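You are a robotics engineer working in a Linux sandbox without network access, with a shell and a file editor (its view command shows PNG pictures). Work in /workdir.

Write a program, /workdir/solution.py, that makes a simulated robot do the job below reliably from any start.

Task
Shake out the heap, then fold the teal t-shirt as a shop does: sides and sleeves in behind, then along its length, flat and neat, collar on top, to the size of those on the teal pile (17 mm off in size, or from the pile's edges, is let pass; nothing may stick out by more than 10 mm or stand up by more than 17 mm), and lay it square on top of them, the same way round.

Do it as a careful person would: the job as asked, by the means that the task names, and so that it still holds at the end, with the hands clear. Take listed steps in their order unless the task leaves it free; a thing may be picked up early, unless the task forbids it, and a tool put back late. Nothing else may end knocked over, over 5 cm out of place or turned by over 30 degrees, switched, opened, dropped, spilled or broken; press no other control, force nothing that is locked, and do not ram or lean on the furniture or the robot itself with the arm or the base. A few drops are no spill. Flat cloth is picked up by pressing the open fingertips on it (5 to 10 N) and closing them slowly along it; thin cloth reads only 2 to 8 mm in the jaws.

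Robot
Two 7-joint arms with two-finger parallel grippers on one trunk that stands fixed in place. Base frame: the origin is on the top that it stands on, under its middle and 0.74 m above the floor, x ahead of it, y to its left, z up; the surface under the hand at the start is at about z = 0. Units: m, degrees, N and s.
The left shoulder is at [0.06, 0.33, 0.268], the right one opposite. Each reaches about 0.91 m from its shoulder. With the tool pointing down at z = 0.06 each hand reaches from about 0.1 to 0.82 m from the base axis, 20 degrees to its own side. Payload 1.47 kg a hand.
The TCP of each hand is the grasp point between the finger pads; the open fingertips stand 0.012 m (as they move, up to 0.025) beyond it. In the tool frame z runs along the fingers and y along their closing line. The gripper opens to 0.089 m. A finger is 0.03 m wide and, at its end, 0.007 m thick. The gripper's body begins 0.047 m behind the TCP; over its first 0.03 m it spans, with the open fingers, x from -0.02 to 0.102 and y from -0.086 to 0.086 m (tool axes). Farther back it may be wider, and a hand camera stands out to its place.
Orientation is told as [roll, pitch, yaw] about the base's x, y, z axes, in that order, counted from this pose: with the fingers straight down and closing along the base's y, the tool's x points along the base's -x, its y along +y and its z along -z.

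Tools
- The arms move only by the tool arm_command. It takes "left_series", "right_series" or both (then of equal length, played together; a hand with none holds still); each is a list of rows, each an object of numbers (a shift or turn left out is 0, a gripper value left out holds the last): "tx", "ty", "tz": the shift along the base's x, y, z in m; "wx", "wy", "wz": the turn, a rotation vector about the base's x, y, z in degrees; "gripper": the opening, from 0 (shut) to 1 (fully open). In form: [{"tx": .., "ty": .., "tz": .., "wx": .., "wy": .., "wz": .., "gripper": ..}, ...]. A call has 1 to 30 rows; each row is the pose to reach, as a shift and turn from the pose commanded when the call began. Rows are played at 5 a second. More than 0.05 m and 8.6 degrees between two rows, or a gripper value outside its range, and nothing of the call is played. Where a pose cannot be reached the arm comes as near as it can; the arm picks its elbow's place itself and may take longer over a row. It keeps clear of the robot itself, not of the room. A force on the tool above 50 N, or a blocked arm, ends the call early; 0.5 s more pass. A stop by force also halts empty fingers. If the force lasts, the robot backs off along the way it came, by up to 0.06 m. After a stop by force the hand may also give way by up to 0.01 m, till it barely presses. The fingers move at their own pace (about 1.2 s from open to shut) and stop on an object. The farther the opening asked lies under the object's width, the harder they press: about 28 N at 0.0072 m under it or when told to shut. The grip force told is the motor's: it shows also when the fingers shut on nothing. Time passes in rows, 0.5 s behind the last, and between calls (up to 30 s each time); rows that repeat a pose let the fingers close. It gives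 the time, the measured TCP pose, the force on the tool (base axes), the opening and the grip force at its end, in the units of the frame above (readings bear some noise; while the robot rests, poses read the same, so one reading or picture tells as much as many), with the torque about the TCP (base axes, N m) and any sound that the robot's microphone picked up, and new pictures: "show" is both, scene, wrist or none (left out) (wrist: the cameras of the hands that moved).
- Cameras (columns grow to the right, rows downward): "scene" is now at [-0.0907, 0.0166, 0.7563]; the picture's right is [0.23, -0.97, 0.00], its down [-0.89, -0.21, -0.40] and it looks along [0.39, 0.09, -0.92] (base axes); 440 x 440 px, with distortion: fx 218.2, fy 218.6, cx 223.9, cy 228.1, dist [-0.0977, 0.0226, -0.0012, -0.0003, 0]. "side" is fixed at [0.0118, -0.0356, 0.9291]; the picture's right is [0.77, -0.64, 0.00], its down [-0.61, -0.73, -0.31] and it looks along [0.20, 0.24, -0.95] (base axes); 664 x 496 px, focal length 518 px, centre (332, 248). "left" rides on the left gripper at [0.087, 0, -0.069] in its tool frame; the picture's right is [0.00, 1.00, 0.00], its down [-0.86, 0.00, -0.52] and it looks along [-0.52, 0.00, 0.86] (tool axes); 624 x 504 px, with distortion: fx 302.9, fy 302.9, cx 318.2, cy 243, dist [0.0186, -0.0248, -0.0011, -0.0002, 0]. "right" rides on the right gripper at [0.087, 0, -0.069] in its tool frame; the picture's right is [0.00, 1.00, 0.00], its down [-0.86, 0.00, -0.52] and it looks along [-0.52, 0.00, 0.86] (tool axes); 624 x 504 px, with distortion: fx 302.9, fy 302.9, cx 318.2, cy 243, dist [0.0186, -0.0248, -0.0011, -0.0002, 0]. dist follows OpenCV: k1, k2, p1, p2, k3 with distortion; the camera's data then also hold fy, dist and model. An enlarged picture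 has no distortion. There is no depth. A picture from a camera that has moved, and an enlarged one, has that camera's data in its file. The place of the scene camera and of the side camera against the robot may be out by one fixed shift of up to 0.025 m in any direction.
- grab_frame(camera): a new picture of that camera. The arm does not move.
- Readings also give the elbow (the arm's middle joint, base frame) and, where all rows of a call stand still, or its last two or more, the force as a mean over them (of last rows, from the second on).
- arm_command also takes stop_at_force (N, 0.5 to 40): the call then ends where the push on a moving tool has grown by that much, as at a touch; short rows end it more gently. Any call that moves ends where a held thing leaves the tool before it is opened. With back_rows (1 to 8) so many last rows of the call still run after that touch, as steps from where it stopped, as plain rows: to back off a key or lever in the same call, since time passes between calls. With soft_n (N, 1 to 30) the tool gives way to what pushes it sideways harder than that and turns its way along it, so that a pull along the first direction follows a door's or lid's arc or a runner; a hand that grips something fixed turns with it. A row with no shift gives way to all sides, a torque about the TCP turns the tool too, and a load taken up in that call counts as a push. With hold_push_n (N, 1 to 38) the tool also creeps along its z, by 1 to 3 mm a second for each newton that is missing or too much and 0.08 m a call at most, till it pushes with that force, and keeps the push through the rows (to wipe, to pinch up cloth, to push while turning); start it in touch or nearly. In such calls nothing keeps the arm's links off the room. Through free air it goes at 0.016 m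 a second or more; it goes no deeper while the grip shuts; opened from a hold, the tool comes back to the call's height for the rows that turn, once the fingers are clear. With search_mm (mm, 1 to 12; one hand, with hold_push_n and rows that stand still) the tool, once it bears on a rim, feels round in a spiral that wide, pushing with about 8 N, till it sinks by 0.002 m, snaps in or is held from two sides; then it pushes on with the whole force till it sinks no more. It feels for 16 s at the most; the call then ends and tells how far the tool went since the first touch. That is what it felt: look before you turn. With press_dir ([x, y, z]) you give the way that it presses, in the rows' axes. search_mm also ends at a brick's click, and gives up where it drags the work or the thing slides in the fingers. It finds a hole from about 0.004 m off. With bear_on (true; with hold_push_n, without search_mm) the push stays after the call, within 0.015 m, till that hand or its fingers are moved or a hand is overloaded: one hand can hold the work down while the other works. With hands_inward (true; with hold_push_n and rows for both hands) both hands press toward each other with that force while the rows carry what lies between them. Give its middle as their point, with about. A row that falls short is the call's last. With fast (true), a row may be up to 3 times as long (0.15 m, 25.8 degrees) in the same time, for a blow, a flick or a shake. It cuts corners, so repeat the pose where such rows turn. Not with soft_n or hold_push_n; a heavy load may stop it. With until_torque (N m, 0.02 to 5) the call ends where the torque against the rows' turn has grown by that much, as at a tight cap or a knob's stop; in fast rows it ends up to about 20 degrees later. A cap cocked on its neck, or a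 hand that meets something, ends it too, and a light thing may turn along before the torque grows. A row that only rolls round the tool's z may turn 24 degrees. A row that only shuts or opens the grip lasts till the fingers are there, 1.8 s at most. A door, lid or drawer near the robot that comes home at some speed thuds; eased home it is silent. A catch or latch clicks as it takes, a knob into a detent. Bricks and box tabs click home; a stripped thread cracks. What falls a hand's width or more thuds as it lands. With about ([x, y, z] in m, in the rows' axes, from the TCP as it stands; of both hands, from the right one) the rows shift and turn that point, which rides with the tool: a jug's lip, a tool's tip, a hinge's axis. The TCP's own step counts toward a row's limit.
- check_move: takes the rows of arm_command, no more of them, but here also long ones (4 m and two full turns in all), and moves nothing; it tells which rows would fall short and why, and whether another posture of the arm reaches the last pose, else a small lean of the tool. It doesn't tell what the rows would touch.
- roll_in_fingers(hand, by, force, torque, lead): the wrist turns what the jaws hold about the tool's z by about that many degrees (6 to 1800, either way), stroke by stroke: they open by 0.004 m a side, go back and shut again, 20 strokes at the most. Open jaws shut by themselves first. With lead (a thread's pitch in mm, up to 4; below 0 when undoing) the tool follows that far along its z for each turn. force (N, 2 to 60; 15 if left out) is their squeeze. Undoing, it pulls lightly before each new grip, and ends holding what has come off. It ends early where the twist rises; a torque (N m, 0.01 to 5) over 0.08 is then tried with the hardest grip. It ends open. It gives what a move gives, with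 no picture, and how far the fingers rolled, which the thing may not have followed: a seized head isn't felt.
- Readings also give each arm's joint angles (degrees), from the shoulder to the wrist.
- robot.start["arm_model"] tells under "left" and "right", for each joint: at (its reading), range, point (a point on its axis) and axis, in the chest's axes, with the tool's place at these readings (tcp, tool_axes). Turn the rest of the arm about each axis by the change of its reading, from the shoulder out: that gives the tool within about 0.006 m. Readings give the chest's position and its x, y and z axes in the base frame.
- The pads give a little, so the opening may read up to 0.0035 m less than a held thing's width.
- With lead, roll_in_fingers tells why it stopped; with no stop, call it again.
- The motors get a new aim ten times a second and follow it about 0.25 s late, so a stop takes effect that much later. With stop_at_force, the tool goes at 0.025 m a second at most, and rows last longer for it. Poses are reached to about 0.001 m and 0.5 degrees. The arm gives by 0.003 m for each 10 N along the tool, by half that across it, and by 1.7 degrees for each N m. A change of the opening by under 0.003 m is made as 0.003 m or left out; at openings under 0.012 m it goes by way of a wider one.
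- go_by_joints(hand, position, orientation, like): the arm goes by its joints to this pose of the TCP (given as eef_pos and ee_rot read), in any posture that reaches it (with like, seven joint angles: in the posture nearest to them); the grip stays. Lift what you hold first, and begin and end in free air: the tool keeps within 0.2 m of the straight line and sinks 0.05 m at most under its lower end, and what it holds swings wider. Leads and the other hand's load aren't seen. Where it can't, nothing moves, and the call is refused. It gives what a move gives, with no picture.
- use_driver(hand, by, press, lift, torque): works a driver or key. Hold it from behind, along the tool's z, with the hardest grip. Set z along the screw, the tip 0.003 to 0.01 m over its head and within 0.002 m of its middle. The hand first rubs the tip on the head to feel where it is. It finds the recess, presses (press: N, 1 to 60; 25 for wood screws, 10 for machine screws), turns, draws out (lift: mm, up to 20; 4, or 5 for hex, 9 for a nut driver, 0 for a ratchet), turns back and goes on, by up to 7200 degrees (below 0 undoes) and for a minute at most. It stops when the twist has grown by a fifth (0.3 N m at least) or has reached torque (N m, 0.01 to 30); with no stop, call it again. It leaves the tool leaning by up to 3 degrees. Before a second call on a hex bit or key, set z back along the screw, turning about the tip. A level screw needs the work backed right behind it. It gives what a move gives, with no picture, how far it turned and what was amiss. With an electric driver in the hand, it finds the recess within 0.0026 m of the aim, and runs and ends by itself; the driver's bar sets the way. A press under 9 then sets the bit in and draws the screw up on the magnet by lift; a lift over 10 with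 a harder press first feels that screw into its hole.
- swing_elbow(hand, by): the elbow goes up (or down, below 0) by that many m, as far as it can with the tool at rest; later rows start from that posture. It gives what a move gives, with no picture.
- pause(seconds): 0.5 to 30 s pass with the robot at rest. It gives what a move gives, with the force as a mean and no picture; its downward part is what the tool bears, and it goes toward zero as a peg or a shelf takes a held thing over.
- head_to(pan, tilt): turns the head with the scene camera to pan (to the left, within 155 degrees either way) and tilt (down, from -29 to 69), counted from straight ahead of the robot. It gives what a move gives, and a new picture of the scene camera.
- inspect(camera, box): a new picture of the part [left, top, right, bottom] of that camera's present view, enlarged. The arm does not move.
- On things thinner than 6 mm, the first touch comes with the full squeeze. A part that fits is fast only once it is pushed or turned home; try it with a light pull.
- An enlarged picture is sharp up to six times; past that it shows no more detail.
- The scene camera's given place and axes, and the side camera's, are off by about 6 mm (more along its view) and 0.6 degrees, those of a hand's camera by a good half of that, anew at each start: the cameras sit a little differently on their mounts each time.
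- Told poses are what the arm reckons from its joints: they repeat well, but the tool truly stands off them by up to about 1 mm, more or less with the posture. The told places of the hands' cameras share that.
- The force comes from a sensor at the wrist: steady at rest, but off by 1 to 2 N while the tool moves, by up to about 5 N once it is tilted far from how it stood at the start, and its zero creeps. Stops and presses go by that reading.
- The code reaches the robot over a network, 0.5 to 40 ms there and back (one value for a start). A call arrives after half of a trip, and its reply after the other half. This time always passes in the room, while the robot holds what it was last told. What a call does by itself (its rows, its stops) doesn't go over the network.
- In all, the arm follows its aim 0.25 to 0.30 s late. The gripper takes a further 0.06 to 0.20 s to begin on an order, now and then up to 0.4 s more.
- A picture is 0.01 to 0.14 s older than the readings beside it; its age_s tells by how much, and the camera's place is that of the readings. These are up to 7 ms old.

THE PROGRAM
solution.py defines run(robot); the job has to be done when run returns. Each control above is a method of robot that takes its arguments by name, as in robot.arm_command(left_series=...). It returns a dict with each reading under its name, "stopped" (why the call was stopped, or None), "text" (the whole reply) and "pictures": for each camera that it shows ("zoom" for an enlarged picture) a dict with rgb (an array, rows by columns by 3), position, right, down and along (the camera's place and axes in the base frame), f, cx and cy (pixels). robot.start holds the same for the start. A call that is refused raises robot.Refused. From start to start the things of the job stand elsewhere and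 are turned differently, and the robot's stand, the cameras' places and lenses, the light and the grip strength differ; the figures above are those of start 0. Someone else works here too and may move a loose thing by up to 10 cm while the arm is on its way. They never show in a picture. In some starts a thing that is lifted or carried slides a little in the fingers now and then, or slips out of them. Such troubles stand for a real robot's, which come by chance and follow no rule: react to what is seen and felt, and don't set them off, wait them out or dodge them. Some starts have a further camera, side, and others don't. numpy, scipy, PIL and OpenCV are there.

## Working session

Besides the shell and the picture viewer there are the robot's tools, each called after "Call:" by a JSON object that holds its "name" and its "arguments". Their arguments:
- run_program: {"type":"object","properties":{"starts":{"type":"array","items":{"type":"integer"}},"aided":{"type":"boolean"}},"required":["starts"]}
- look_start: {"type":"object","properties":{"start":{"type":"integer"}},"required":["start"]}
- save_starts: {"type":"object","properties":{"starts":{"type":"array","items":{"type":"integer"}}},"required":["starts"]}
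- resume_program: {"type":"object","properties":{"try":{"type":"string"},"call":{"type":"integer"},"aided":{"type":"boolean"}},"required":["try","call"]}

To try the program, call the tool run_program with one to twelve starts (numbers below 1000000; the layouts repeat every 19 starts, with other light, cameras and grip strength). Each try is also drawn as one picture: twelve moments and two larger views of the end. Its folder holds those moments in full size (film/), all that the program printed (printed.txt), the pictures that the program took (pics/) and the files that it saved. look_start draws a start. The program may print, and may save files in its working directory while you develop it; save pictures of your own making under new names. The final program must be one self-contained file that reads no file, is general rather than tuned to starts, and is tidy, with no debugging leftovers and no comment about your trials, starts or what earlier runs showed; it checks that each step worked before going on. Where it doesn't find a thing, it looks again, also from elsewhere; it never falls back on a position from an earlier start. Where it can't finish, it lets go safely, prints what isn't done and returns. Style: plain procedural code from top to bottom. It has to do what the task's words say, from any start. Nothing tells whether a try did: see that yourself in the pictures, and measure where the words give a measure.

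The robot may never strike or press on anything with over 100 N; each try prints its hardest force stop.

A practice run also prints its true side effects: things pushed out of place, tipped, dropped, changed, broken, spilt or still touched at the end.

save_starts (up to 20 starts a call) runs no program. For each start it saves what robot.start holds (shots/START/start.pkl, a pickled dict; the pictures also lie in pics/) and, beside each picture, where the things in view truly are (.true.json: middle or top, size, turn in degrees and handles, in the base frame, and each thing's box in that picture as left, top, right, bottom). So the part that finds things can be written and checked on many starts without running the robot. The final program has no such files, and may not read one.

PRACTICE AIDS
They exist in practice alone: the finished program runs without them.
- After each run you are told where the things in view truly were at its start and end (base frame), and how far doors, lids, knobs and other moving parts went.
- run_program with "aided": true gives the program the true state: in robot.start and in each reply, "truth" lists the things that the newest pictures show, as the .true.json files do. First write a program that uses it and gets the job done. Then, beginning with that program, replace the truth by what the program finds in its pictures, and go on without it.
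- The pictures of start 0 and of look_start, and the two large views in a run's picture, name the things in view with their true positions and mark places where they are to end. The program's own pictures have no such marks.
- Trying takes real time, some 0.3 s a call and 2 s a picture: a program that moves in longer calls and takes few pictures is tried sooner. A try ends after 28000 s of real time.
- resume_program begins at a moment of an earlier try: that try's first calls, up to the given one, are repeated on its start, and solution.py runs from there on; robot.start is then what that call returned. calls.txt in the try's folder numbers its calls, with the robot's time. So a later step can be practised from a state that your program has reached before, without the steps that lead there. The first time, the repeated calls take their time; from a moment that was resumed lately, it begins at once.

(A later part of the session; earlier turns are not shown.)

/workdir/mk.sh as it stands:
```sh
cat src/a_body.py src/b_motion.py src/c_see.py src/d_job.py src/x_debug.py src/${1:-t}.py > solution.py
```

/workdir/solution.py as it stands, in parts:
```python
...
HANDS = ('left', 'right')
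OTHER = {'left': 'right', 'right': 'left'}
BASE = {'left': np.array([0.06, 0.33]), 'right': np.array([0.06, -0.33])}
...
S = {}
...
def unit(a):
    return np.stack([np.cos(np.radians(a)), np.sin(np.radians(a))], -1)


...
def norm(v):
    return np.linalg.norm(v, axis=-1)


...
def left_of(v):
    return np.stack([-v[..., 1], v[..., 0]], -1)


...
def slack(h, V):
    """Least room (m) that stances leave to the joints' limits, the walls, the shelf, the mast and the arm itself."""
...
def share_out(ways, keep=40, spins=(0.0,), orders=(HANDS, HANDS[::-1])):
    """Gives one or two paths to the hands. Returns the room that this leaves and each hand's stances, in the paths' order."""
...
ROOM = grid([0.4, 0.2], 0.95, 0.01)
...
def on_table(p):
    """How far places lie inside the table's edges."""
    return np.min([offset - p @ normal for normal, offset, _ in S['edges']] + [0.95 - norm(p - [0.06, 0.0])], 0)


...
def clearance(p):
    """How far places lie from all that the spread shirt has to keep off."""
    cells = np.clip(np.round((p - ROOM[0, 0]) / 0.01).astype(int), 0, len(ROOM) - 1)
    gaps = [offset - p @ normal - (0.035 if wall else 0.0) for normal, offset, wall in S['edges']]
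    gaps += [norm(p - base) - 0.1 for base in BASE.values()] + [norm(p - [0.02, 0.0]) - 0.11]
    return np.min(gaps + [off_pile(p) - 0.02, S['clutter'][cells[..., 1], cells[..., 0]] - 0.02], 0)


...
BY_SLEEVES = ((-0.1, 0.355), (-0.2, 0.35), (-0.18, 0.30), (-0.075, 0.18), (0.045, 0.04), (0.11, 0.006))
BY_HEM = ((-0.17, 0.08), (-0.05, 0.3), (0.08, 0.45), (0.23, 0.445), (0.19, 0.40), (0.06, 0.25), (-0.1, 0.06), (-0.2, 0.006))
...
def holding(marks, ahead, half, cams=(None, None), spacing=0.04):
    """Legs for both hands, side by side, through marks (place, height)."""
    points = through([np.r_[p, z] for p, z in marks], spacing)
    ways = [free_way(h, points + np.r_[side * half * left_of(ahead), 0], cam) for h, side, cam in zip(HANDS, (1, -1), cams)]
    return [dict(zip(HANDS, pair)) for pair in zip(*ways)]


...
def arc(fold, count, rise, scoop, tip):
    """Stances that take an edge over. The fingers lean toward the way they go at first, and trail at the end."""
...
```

```bash
cd /workdir
sh mk.sh; cat > /tmp/d5.py <<'E'
import numpy as np, itertools, time
g={}; exec(open('/workdir/solution.py').read(),g)
globals().update(g)
S['edges']=[(unit(a),o,w) for a,o,w in ((45,1.05,'end'),(135,.41,'back'),(-135,.35,'end'),(-45,.4,False))]
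S['clutter']=np.ones(ROOM.shape[:2])
FP=np.array([(s, side * t) for side in (1, -1) for s, t in ((-0.22, 0.0), (-0.22, 0.08), (-0.22, 0.16), (-0.08, 0.16), (0.03, 0.165),(0.07,0.2), (0.125, 0.2),(0.17,0.13), (0.215, 0.05))])
def fold_room(c,e,side,out=False):
    d=side*left_of(e); best=(-1,)
    for a1,a2 in itertools.product((e,d),(e,d)):
        ways=[arc((c+0.1*e+0.196*d,c+0.1*e-0.01*d,a1,0.012),3,.45,0,0),arc((c-0.2*e+0.15*d,c-0.2*e+0.04*d,a2,0.008),3,.45,0,0)]
        r,w=share_out(ways,keep=15)
        if r>best[0]+0.003: best=(round(r,3),int(a1 is d),int(a2 is d),list(w)[0][0])
        if r>0.012: break
    return best
for name,(x,y,yaw) in {1:(.264,-.012,64),4:(.273,-.025,55),8:(.258,-.039,30),2:(.222,-.096,59)}.items():
    S['pile']=dict(centre=np.array([x,y]),up=unit(yaw+90.),length=.229,width=.189)
    res=[]
    C=ROOM[on_table(ROOM)>0.12]
    for a in range(-90,41,10):
        e=unit(float(a)); d=left_of(e)
        pts=C[:,None]+FP[:,:1]*e+FP[:,1:]*d
        clear=clearance(pts).min(1)
        reach=np.max([np.min([np.maximum(norm(C+0.1*e+0.196*s*d-BASE[h]),norm(C-0.2*e+0.15*s*d-BASE[OTHER[h]])) for h in HANDS],0) for s in (1,-1)],0)
        ok=clear>-0.01
        if not ok.any(): continue
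        k=np.argmin(np.where(ok,reach-0.5*np.minimum(clear,0),9))
        print(name,a,C[k].round(2),'clear',clear[k].round(3),'reach',reach[k].round(3), (fold_room(C[k],e,1),fold_room(C[k],e,-1)) if reach[k]<0.87 else '')
E
time python3 /tmp/d5.py | sed 's/np.float[0-9]*//g'
```

```text
1 -90 [-0.04 -0.04] clear -0.01 reach 0.352 (((-0.009), 1, 0, 'r'), ((0.011), 1, 1, 'r'))
1 -80 [0.32 0.32] clear -0.005 reach 0.751 (((0.025), 0, 0, 'r'), ((0.022), 1, 0, 'r'))
1 -70 [0.14 0.3 ] clear -0.006 reach 0.673 (((0.024), 0, 1, 'r'), ((-0.026), 1, 1, 'r'))
1 -60 [-0.08  0.06] clear -0.01 reach 0.409 (((-0.241), 0, 0, 'r'), ((-0.241), 0, 0, 'r'))
1 -50 [-0.08  0.05] clear -0.006 reach 0.444 (((-0.255), 1, 0, 'r'), ((-0.241), 1, 0, 'r'))
1 -40 [-0.08  0.04] clear -0.007 reach 0.478 (((-0.24), 0, 0, 'r'), ((-0.24), 0, 0, 'r'))
1 -30 [-0.09  0.05] clear -0.008 reach 0.505 (((-0.254), 1, 0, 'r'), ((-0.254), 0, 0, 'r'))
1 -20 [-0.09  0.04] clear -0.002 reach 0.523 (((-0.255), 0, 0, 'r'), ((-0.253), 0, 0, 'r'))
1 -10 [-0.09  0.02] clear 0.001 reach 0.527 (((-0.25), 0, 0, 'r'), ((-0.249), 0, 0, 'l'))
1 0 [-0.09  0.04] clear -0.009 reach 0.568 (((-0.244), 1, 0, 'l'), ((-0.249), 0, 0, 'l'))
1 10 [-0.09  0.02] clear -0.006 reach 0.567 (((-0.234), 1, 0, 'l'), ((-0.245), 0, 0, 'l'))
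1 20 [-0.08  0.  ] clear -0.009 reach 0.553 (((-0.237), 0, 0, 'r'), ((-0.234), 0, 0, 'l'))
1 30 [-0.09  0.01] clear -0.01 reach 0.544 (((-0.023), 1, 0, 'l'), ((-0.237), 0, 0, 'l'))
1 40 [-0.09 -0.02] clear -0.008 reach 0.498 (((-0.018), 1, 0, 'l'), ((-0.242), 0, 0, 'l'))
4 -90 [-0.03 -0.03] clear -0.007 reach 0.349 (((-0.003), 1, 0, 'r'), ((0.016), 1, 1, 'r'))
4 -80 [0.28 0.01] clear -0.009 reach 0.511 (((0.025), 0, 0, 'r'), ((0.025), 1, 0, 'r'))
4 -70 [0.29 0.02] clear -0.009 reach 0.553 (((0.025), 0, 0, 'r'), ((0.016), 1, 0, 'r'))
4 -60 [-0.08  0.06] clear -0.01 reach 0.409 (((-0.241), 0, 0, 'r'), ((-0.241), 0, 0, 'r'))
4 -50 [-0.07  0.05] clear -0.008 reach 0.438 (((-0.25), 0, 0, 'r'), ((-0.241), 0, 0, 'r'))
4 -40 [-0.06  0.04] clear -0.008 reach 0.463 (((-0.025), 0, 0, 'r'), ((-0.237), 0, 0, 'r'))
4 -30 [-0.09  0.05] clear -0.008 reach 0.505 (((-0.254), 1, 0, 'r'), ((-0.254), 0, 0, 'r'))
4 -20 [-0.08  0.04] clear -0.003 reach 0.521 (((-0.251), 0, 0, 'r'), ((-0.244), 0, 0, 'l'))
4 -10 [-0.08  0.02] clear 0.006 reach 0.526 (((-0.247), 0, 0, 'r'), ((-0.243), 0, 0, 'l'))
4 0 [-0.09  0.04] clear -0.007 reach 0.568 (((-0.244), 1, 0, 'l'), ((-0.249), 0, 0, 'l'))
4 10 [-0.08  0.02] clear -0.007 reach 0.565 (((-0.234), 1, 0, 'l'), ((-0.236), 0, 0, 'l'))
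4 20 [-0.07 -0.01] clear -0.009 reach 0.539 (((-0.24), 0, 0, 'r'), ((-0.231), 0, 0, 'l'))
4 30 [-0.09  0.01] clear -0.007 reach 0.544 (((-0.023), 1, 0, 'l'), ((-0.237), 0, 0, 'l'))
4 40 [-0.09 -0.03] clear -0.01 reach 0.492 (((-0.028), 1, 0, 'l'), ((-0.24), 0, 0, 'l'))
8 -90 [-0.03 -0.03] clear -0.008 reach 0.349 (((-0.003), 1, 0, 'r'), ((0.016), 1, 1, 'r'))
8 -80 [0.27 0.02] clear -0.01 reach 0.508 (((0.025), 0, 0, 'r'), ((0.024), 1, 0, 'r'))
8 -70 [0.14 0.3 ] clear -0.005 reach 0.673 (((0.024), 0, 1, 'r'), ((-0.026), 1, 1, 'r'))
8 -60 [-0.08  0.06] clear -0.01 reach 0.409 (((-0.241), 0, 0, 'r'), ((-0.241), 0, 0, 'r'))
8 -50 [-0.08  0.02] clear -0.009 reach 0.46 (((-0.249), 0, 0, 'r'), ((-0.011), 1, 0, 'r'))
8 -40 [-0.08  0.05] clear -0.004 reach 0.472 (((-0.243), 0, 0, 'r'), ((-0.25), 0, 0, 'r'))
8 -30 [-0.09  0.05] clear -0.008 reach 0.505 (((-0.254), 1, 0, 'r'), ((-0.254), 0, 0, 'r'))
8 -20 [-0.07  0.07] clear -0.009 reach 0.551 (((-0.026), 1, 1, 'r'), ((-0.252), 0, 0, 'r'))
8 -10 [-0.1   0.02] clear -0.005 reach 0.529 (((-0.254), 0, 0, 'r'), ((-0.257), 0, 0, 'l'))
8 0 [-0.08  0.01] clear -0.007 reach 0.537 (((-0.255), 0, 0, 'r'), ((-0.247), 0, 0, 'l'))
8 10 [0.38 0.27] clear -0.008 reach 0.72 (((-0.031), 0, 1, 'l'), ((0.025), 0, 0, 'l'))
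8 20 [-0.07  0.02] clear -0.006 reach 0.561 (((-0.025), 1, 0, 'l'), ((-0.233), 0, 0, 'l'))
8 30 [-0.07 -0.02] clear -0.01 reach 0.509 (((-0.232), 1, 0, 'l'), ((-0.026), 0, 0, 'l'))
8 40 [-0.09 -0.03] clear -0.008 reach 0.492 (((-0.028), 1, 0, 'l'), ((-0.24), 0, 0, 'l'))
2 -90 [0.14 0.3 ] clear -0.007 reach 0.598 (((0.025), 1, 0, 'r'), ((-0.012), 1, 1, 'r'))
2 -80 [0.14 0.29] clear -0.008 reach 0.627 (((0.025), 1, 0, 'r'), ((-0.234), 1, 1, 'r'))
2 -70 [0.14 0.29] clear -0.008 reach 0.664 (((0.024), 0, 1, 'r'), ((-0.03), 1, 1, 'r'))
2 -60 [-0.08  0.06] clear -0.01 reach 0.409 (((-0.241), 0, 0, 'r'), ((-0.241), 0, 0, 'r'))
2 -50 [0.19 0.27] clear -0.008 reach 0.735 (((0.023), 0, 1, 'r'), ((-0.235), 0, 1, 'r'))
2 -40 [0.17 0.27] clear -0.006 reach 0.754 (((0.008), 1, 1, 'r'), ((-0.017), 0, 1, 'r'))
2 -30 [-0.09  0.05] clear -0.008 reach 0.505 (((-0.254), 1, 0, 'r'), ((-0.254), 0, 0, 'r'))
2 -20 [-0.1   0.04] clear -0.01 reach 0.526 (((-0.255), 0, 0, 'r'), ((-0.257), 0, 0, 'r'))
2 -10 [0.38 0.14] clear -0.009 reach 0.669 (((0.025), 0, 0, 'l'), ((0.025), 0, 0, 'l'))
2 0 [-0.09  0.04] clear -0.01 reach 0.568 (((-0.244), 1, 0, 'l'), ((-0.249), 0, 0, 'l'))
2 10 [0.44 0.21] clear -0.005 reach 0.672 (((0.025), 0, 0, 'l'), ((0.025), 0, 0, 'l'))
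2 20 [0.45 0.21] clear -0.006 reach 0.631 (((0.025), 0, 0, 'l'), ((0.025), 0, 0, 'l'))
2 30 [0.42 0.23] clear -0.003 reach 0.6 (((0.015), 0, 0, 'l'), ((0.025), 0, 0, 'l'))
2 40 [0.39 0.24] clear -0.0 reach 0.562 (((0.024), 0, 1, 'l'), ((0.025), 0, 0, 'l'))
real	0m11.527s
user	0m11.106s
sys	0m0.381s
```

```bash
cd /workdir; cat > /tmp/d5.py <<'E'
import numpy as np, itertools, time, sys
g={}; exec(open('/workdir/solution.py').read(),g)
globals().update(g)
S['edges']=[(unit(a),o,w) for a,o,w in ((45,1.05,'end'),(135,.41,'back'),(-135,.35,'end'),(-45,.4,False))]
S['clutter']=np.ones(ROOM.shape[:2])
FP=np.array([(s, side * t) for side in (1, -1) for s, t in ((-0.22, 0.0), (-0.22, 0.08), (-0.22, 0.16),(-0.15,0.16), (-0.08, 0.16), (0.03, 0.165),(0.07,0.2), (0.125, 0.2),(0.17,0.13), (0.215, 0.05),(0,0),(0.1,0.08),(-0.1,0.08))])
def fold_room(c,e,side,out=False):
    d=side*left_of(e); best=(-1,)
    for a1,a2 in itertools.product((e,d),(e,d)):
        ways=[arc((c+0.1*e+0.196*d,c+0.1*e-0.01*d,a1,0.012),3,.45,0,0),arc((c-0.2*e+0.15*d,c-0.2*e+0.04*d,a2,0.008),3,.45,0,0)]
        r,w=share_out(ways,keep=15)
        if r>best[0]+0.003: best=(round(r,3),int(a1 is d),int(a2 is d),list(w)[0][0])
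        if r>0.012: break
    return best
def other(c,e):
    d=left_of(e)
    r=share_out([arc((c-0.21*e+t*d,c+0.17*e+t*d,d,0.01),3,.5,0,0) for t in (.068,-.068)],keep=15)[0]
    hem=min(slack(h,V) for s,z in BY_HEM[2:] for h,V in holding([(c+s*e,z)],e,.145)[0].items())
    sl=min(slack(h,V) for s,z in BY_SLEEVES for h,V in holding([(c+s*e,z)],e,.24)[0].items())
    return np.round([r,hem,sl],3)
for name,(x,y,yaw) in {1:(.264,-.012,64),4:(.273,-.025,55),8:(.258,-.039,30),2:(.222,-.096,59)}.items():
    S['pile']=dict(centre=np.array([x,y]),up=unit(yaw+90.),length=.229,width=.189)
    C=ROOM[on_table(ROOM)>0.12]
    for a in range(-60,41,10):
        e=unit(float(a)); d=left_of(e)
        pts=C[:,None]+FP[:,:1]*e+FP[:,1:]*d
        clear=clearance(pts).min(1)
        far=np.max([norm(C+s*e-0.07*d-BASE['right']) for s in (-.2,.2)],0)
        reach=np.max([np.min([np.maximum(norm(C+0.1*e+0.196*s*d-BASE[h]),norm(C-0.2*e+0.15*s*d-BASE[OTHER[h]])) for h in HANDS],0) for s in (1,-1)],0)
        ok=(clear>-0.005)&(C[:,0]>0.25)
        if not ok.any(): continue
        k=np.argmin(np.where(ok,np.maximum(reach,far)-0.5*np.minimum(clear,0),9))
        print(name,a,C[k].round(2),'clear',clear[k].round(3),'reach',reach[k].round(3),far[k].round(3), *((fold_room(C[k],e,1),fold_room(C[k],e,-1),other(C[k],e)) if reach[k]<0.87 else ''))
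E
time python3 /tmp/d5.py | sed 's/np.float[0-9]*//g;s/[()]//g'
```

```text
1 -60 [0.36 0.33] clear -0.001 reach 0.849 0.81 0.008, 1, 0, 'r' 0.024, 0, 1, 'r' [-0.231 -0.009 -0.018]
1 -50 [0.42 0.3 ] clear 0.001 reach 0.89 0.759
1 -40 [0.48 0.24] clear -0.004 reach 0.891 0.682
1 -30 [0.46 0.2 ] clear -0.005 reach 0.818 0.653 0.012, 0, 1, 'l' 0.025, 0, 0, 'l' [0.025 0.025 0.025]
1 -20 [0.44 0.22] clear -0.004 reach 0.797 0.685 0.025, 0, 1, 'l' 0.025, 0, 0, 'l' [0.025 0.027 0.025]
1 -10 [0.43 0.25] clear -0.001 reach 0.788 0.731 0.024, 0, 1, 'l' 0.025, 0, 0, 'l' [0.024 0.029 0.027]
1 0 [0.4  0.28] clear -0.002 reach 0.773 0.764 -0.01, 0, 1, 'l' 0.025, 0, 0, 'l' [-0.008  0.025  0.024]
1 10 [0.38 0.33] clear -0.005 reach 0.779 0.82 -0.038, 0, 1, 'l' 0.025, 0, 0, 'l' [-0.016  0.026  0.024]
1 20 [0.39 0.35] clear -0.003 reach 0.758 0.872 -0.018, 0, 1, 'l' 0.025, 0, 0, 'l' [-0.247  0.017  0.011]
1 30 [0.42 0.34] clear -0.003 reach 0.709 0.909 0.001, 0, 1, 'l' 0.025, 0, 0, 'l' [-0.312 -0.027  0.019]
1 40 [0.49 0.26] clear -0.004 reach 0.652 0.915 0.025, 0, 0, 'l' 0.025, 0, 0, 'l' [-0.361 -0.051  0.024]
4 -60 [0.34 0.35] clear -0.004 reach 0.853 0.827 0.005, 1, 0, 'r' 0.024, 0, 1, 'r' [-0.247 -0.019 -0.026]
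4 -50 [0.43 0.28] clear -0.0 reach 0.881 0.742
4 -40 [0.48 0.22] clear -0.002 reach 0.873 0.663
4 -30 [0.47 0.21] clear -0.004 reach 0.831 0.667 0.015, 0, 1, 'l' 0.025, 0, 0, 'l' [0.025 0.029 0.026]
4 -20 [0.47 0.21] clear -0.002 reach 0.798 0.703 0.025, 0, 1, 'l' 0.025, 0, 0, 'l' [0.025 0.025 0.025]
4 -10 [0.39 0.25] clear -0.004 reach 0.779 0.701 -0.003, 0, 1, 'l' 0.025, 0, 0, 'l' [0.014 0.026 0.026]
4 0 [0.41 0.28] clear -0.003 reach 0.775 0.771 -0.003, 0, 1, 'l' 0.025, 0, 0, 'l' [-0.002  0.025  0.026]
4 10 [0.39 0.3 ] clear -0.002 reach 0.751 0.804 -0.016, 0, 1, 'l' 0.025, 0, 0, 'l' [-0.015  0.026  0.024]
4 20 [0.39 0.36] clear -0.004 reach 0.768 0.879 -0.02, 0, 1, 'l' 0.025, 0, 0, 'l' [-0.253  0.015  0.019]
4 30 [0.43 0.33] clear -0.001 reach 0.701 0.907 0.013, 0, 1, 'l' 0.025, 0, 0, 'l' [-0.314 -0.027  0.02 ]
4 40 [0.5  0.24] clear -0.003 reach 0.666 0.907 0.025, 0, 0, 'l' 0.025, 0, 0, 'l' [-0.355 -0.046  0.025]
8 -60 [0.36 0.32] clear -0.005 reach 0.841 0.8 0.012, 1, 0, 'r' 0.024, 0, 1, 'r' [-0.23  -0.007 -0.019]
8 -50 [0.46 0.2 ] clear -0.005 reach 0.845 0.674 0.014, 1, 0, 'r' 0.025, 0, 0, 'r' [0.014 0.025 0.026]
8 -40 [0.44 0.2 ] clear -0.001 reach 0.838 0.632 0.012, 0, 1, 'l' 0.025, 0, 0, 'l' [0.025 0.026 0.025]
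8 -30 [0.4  0.22] clear -0.0 reach 0.817 0.617 0.015, 0, 1, 'l' 0.025, 0, 0, 'l' [-0.     0.025  0.018]
8 -20 [0.36 0.22] clear -0.005 reach 0.777 0.623 0.015, 1, 0, 'r' 0.025, 0, 0, 'l' [0.005 0.019 0.01 ]
8 -10 [0.42 0.24] clear -0.0 reach 0.776 0.717 0.021, 0, 1, 'l' 0.025, 0, 0, 'l' [0.024 0.025 0.027]
8 0 [0.39 0.27] clear 0.004 reach 0.761 0.75 -0.011, 0, 1, 'l' 0.024, 0, 0, 'l' [-0.015  0.026  0.024]
8 10 [0.39 0.31] clear 0.002 reach 0.761 0.811 -0.022, 0, 1, 'l' 0.025, 0, 0, 'l' [-0.015  0.026  0.024]
8 20 [0.39 0.33] clear -0.004 reach 0.738 0.856 -0.026, 0, 1, 'l' 0.025, 0, 0, 'l' [-0.234  0.023  0.014]
8 30 [0.48 0.24] clear -0.003 reach 0.64 0.875 0.025, 0, 0, 'l' 0.025, 0, 0, 'l' [-0.301 -0.004  0.027]
8 40 [0.49 0.22] clear -0.001 reach 0.662 0.886 0.025, 0, 0, 'l' 0.025, 0, 0, 'l' [-0.335 -0.026  0.024]
2 -60 [0.41 0.2 ] clear 0.001 reach 0.786 0.695 0.025, 1, 0, 'r' 0.024, 0, 0, 'r' [0.007 0.025 0.01 ]
2 -50 [0.4 0.2] clear -0.0 reach 0.802 0.657 0.025, 1, 0, 'r' 0.024, 0, 0, 'r' [0.019 0.023 0.004]
2 -40 [0.42 0.16] clear -0.004 reach 0.794 0.588 0.025, 0, 1, 'l' 0.025, 0, 0, 'l' [0.025 0.025 0.024]
2 -30 [0.4  0.16] clear -0.002 reach 0.759 0.581 0.025, 0, 1, 'l' 0.025, 0, 0, 'l' [0.025 0.027 0.023]
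2 -20 [0.39 0.15] clear -0.003 reach 0.716 0.603 0.022, 0, 1, 'l' 0.025, 0, 0, 'l' [0.008 0.025 0.025]
2 -10 [0.39 0.17] clear -0.003 reach 0.701 0.65 0.014, 0, 0, 'l' 0.025, 0, 0, 'l' [-0.012  0.026  0.025]
2 0 [0.37 0.21] clear -0.002 reach 0.699 0.694 0.002, 0, 0, 'l' 0.025, 0, 0, 'l' [-0.033  0.025  0.014]
2 10 [0.4  0.24] clear -0.0 reach 0.693 0.767 -0.009, 0, 1, 'l' 0.025, 0, 0, 'l' [-0.01   0.026  0.016]
2 20 [0.42 0.23] clear -0.005 reach 0.644 0.802 0.019, 0, 0, 'l' 0.025, 0, 0, 'l' [-0.     0.026  0.02 ]
2 30 [0.41 0.24] clear 0.0 reach 0.608 0.826 0.025, 0, 1, 'l' 0.025, 0, 0, 'l' [-0.245  0.025  0.008]
2 40 [0.37 0.25] clear -0.002 reach 0.57 0.829 0.023, 0, 1, 'l' 0.025, 0, 0, 'l' [-0.261  0.015 -0.029]
real	0m11.353s
user	0m10.233s
sys	0m1.157s
```

```bash
cd /workdir; wc -l src/*.py; cat mk.sh; ls runs | tail -20
```

```text
  195 src/a_body.py
  295 src/b_motion.py
  217 src/c_see.py
  587 src/d_job.py
    8 src/t.py
   60 src/t_flap.py
   63 src/t_push.py
   81 src/x_debug.py
  229 src/x_first.py
   65 src/x_see.py
 1800 total
cat src/a_body.py src/b_motion.py src/c_see.py src/d_job.py src/x_debug.py src/${1:-t}.py > solution.py
020_start0
020_start1
020_start10
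020_start2
020_start3
020_start6
021_start0
021_start1
021_start10
021_start2
021_start3
021_start6
022_start0
022_start11
022_start16
022_start3
023_start0
023_start11
023_start16
023_start3
```

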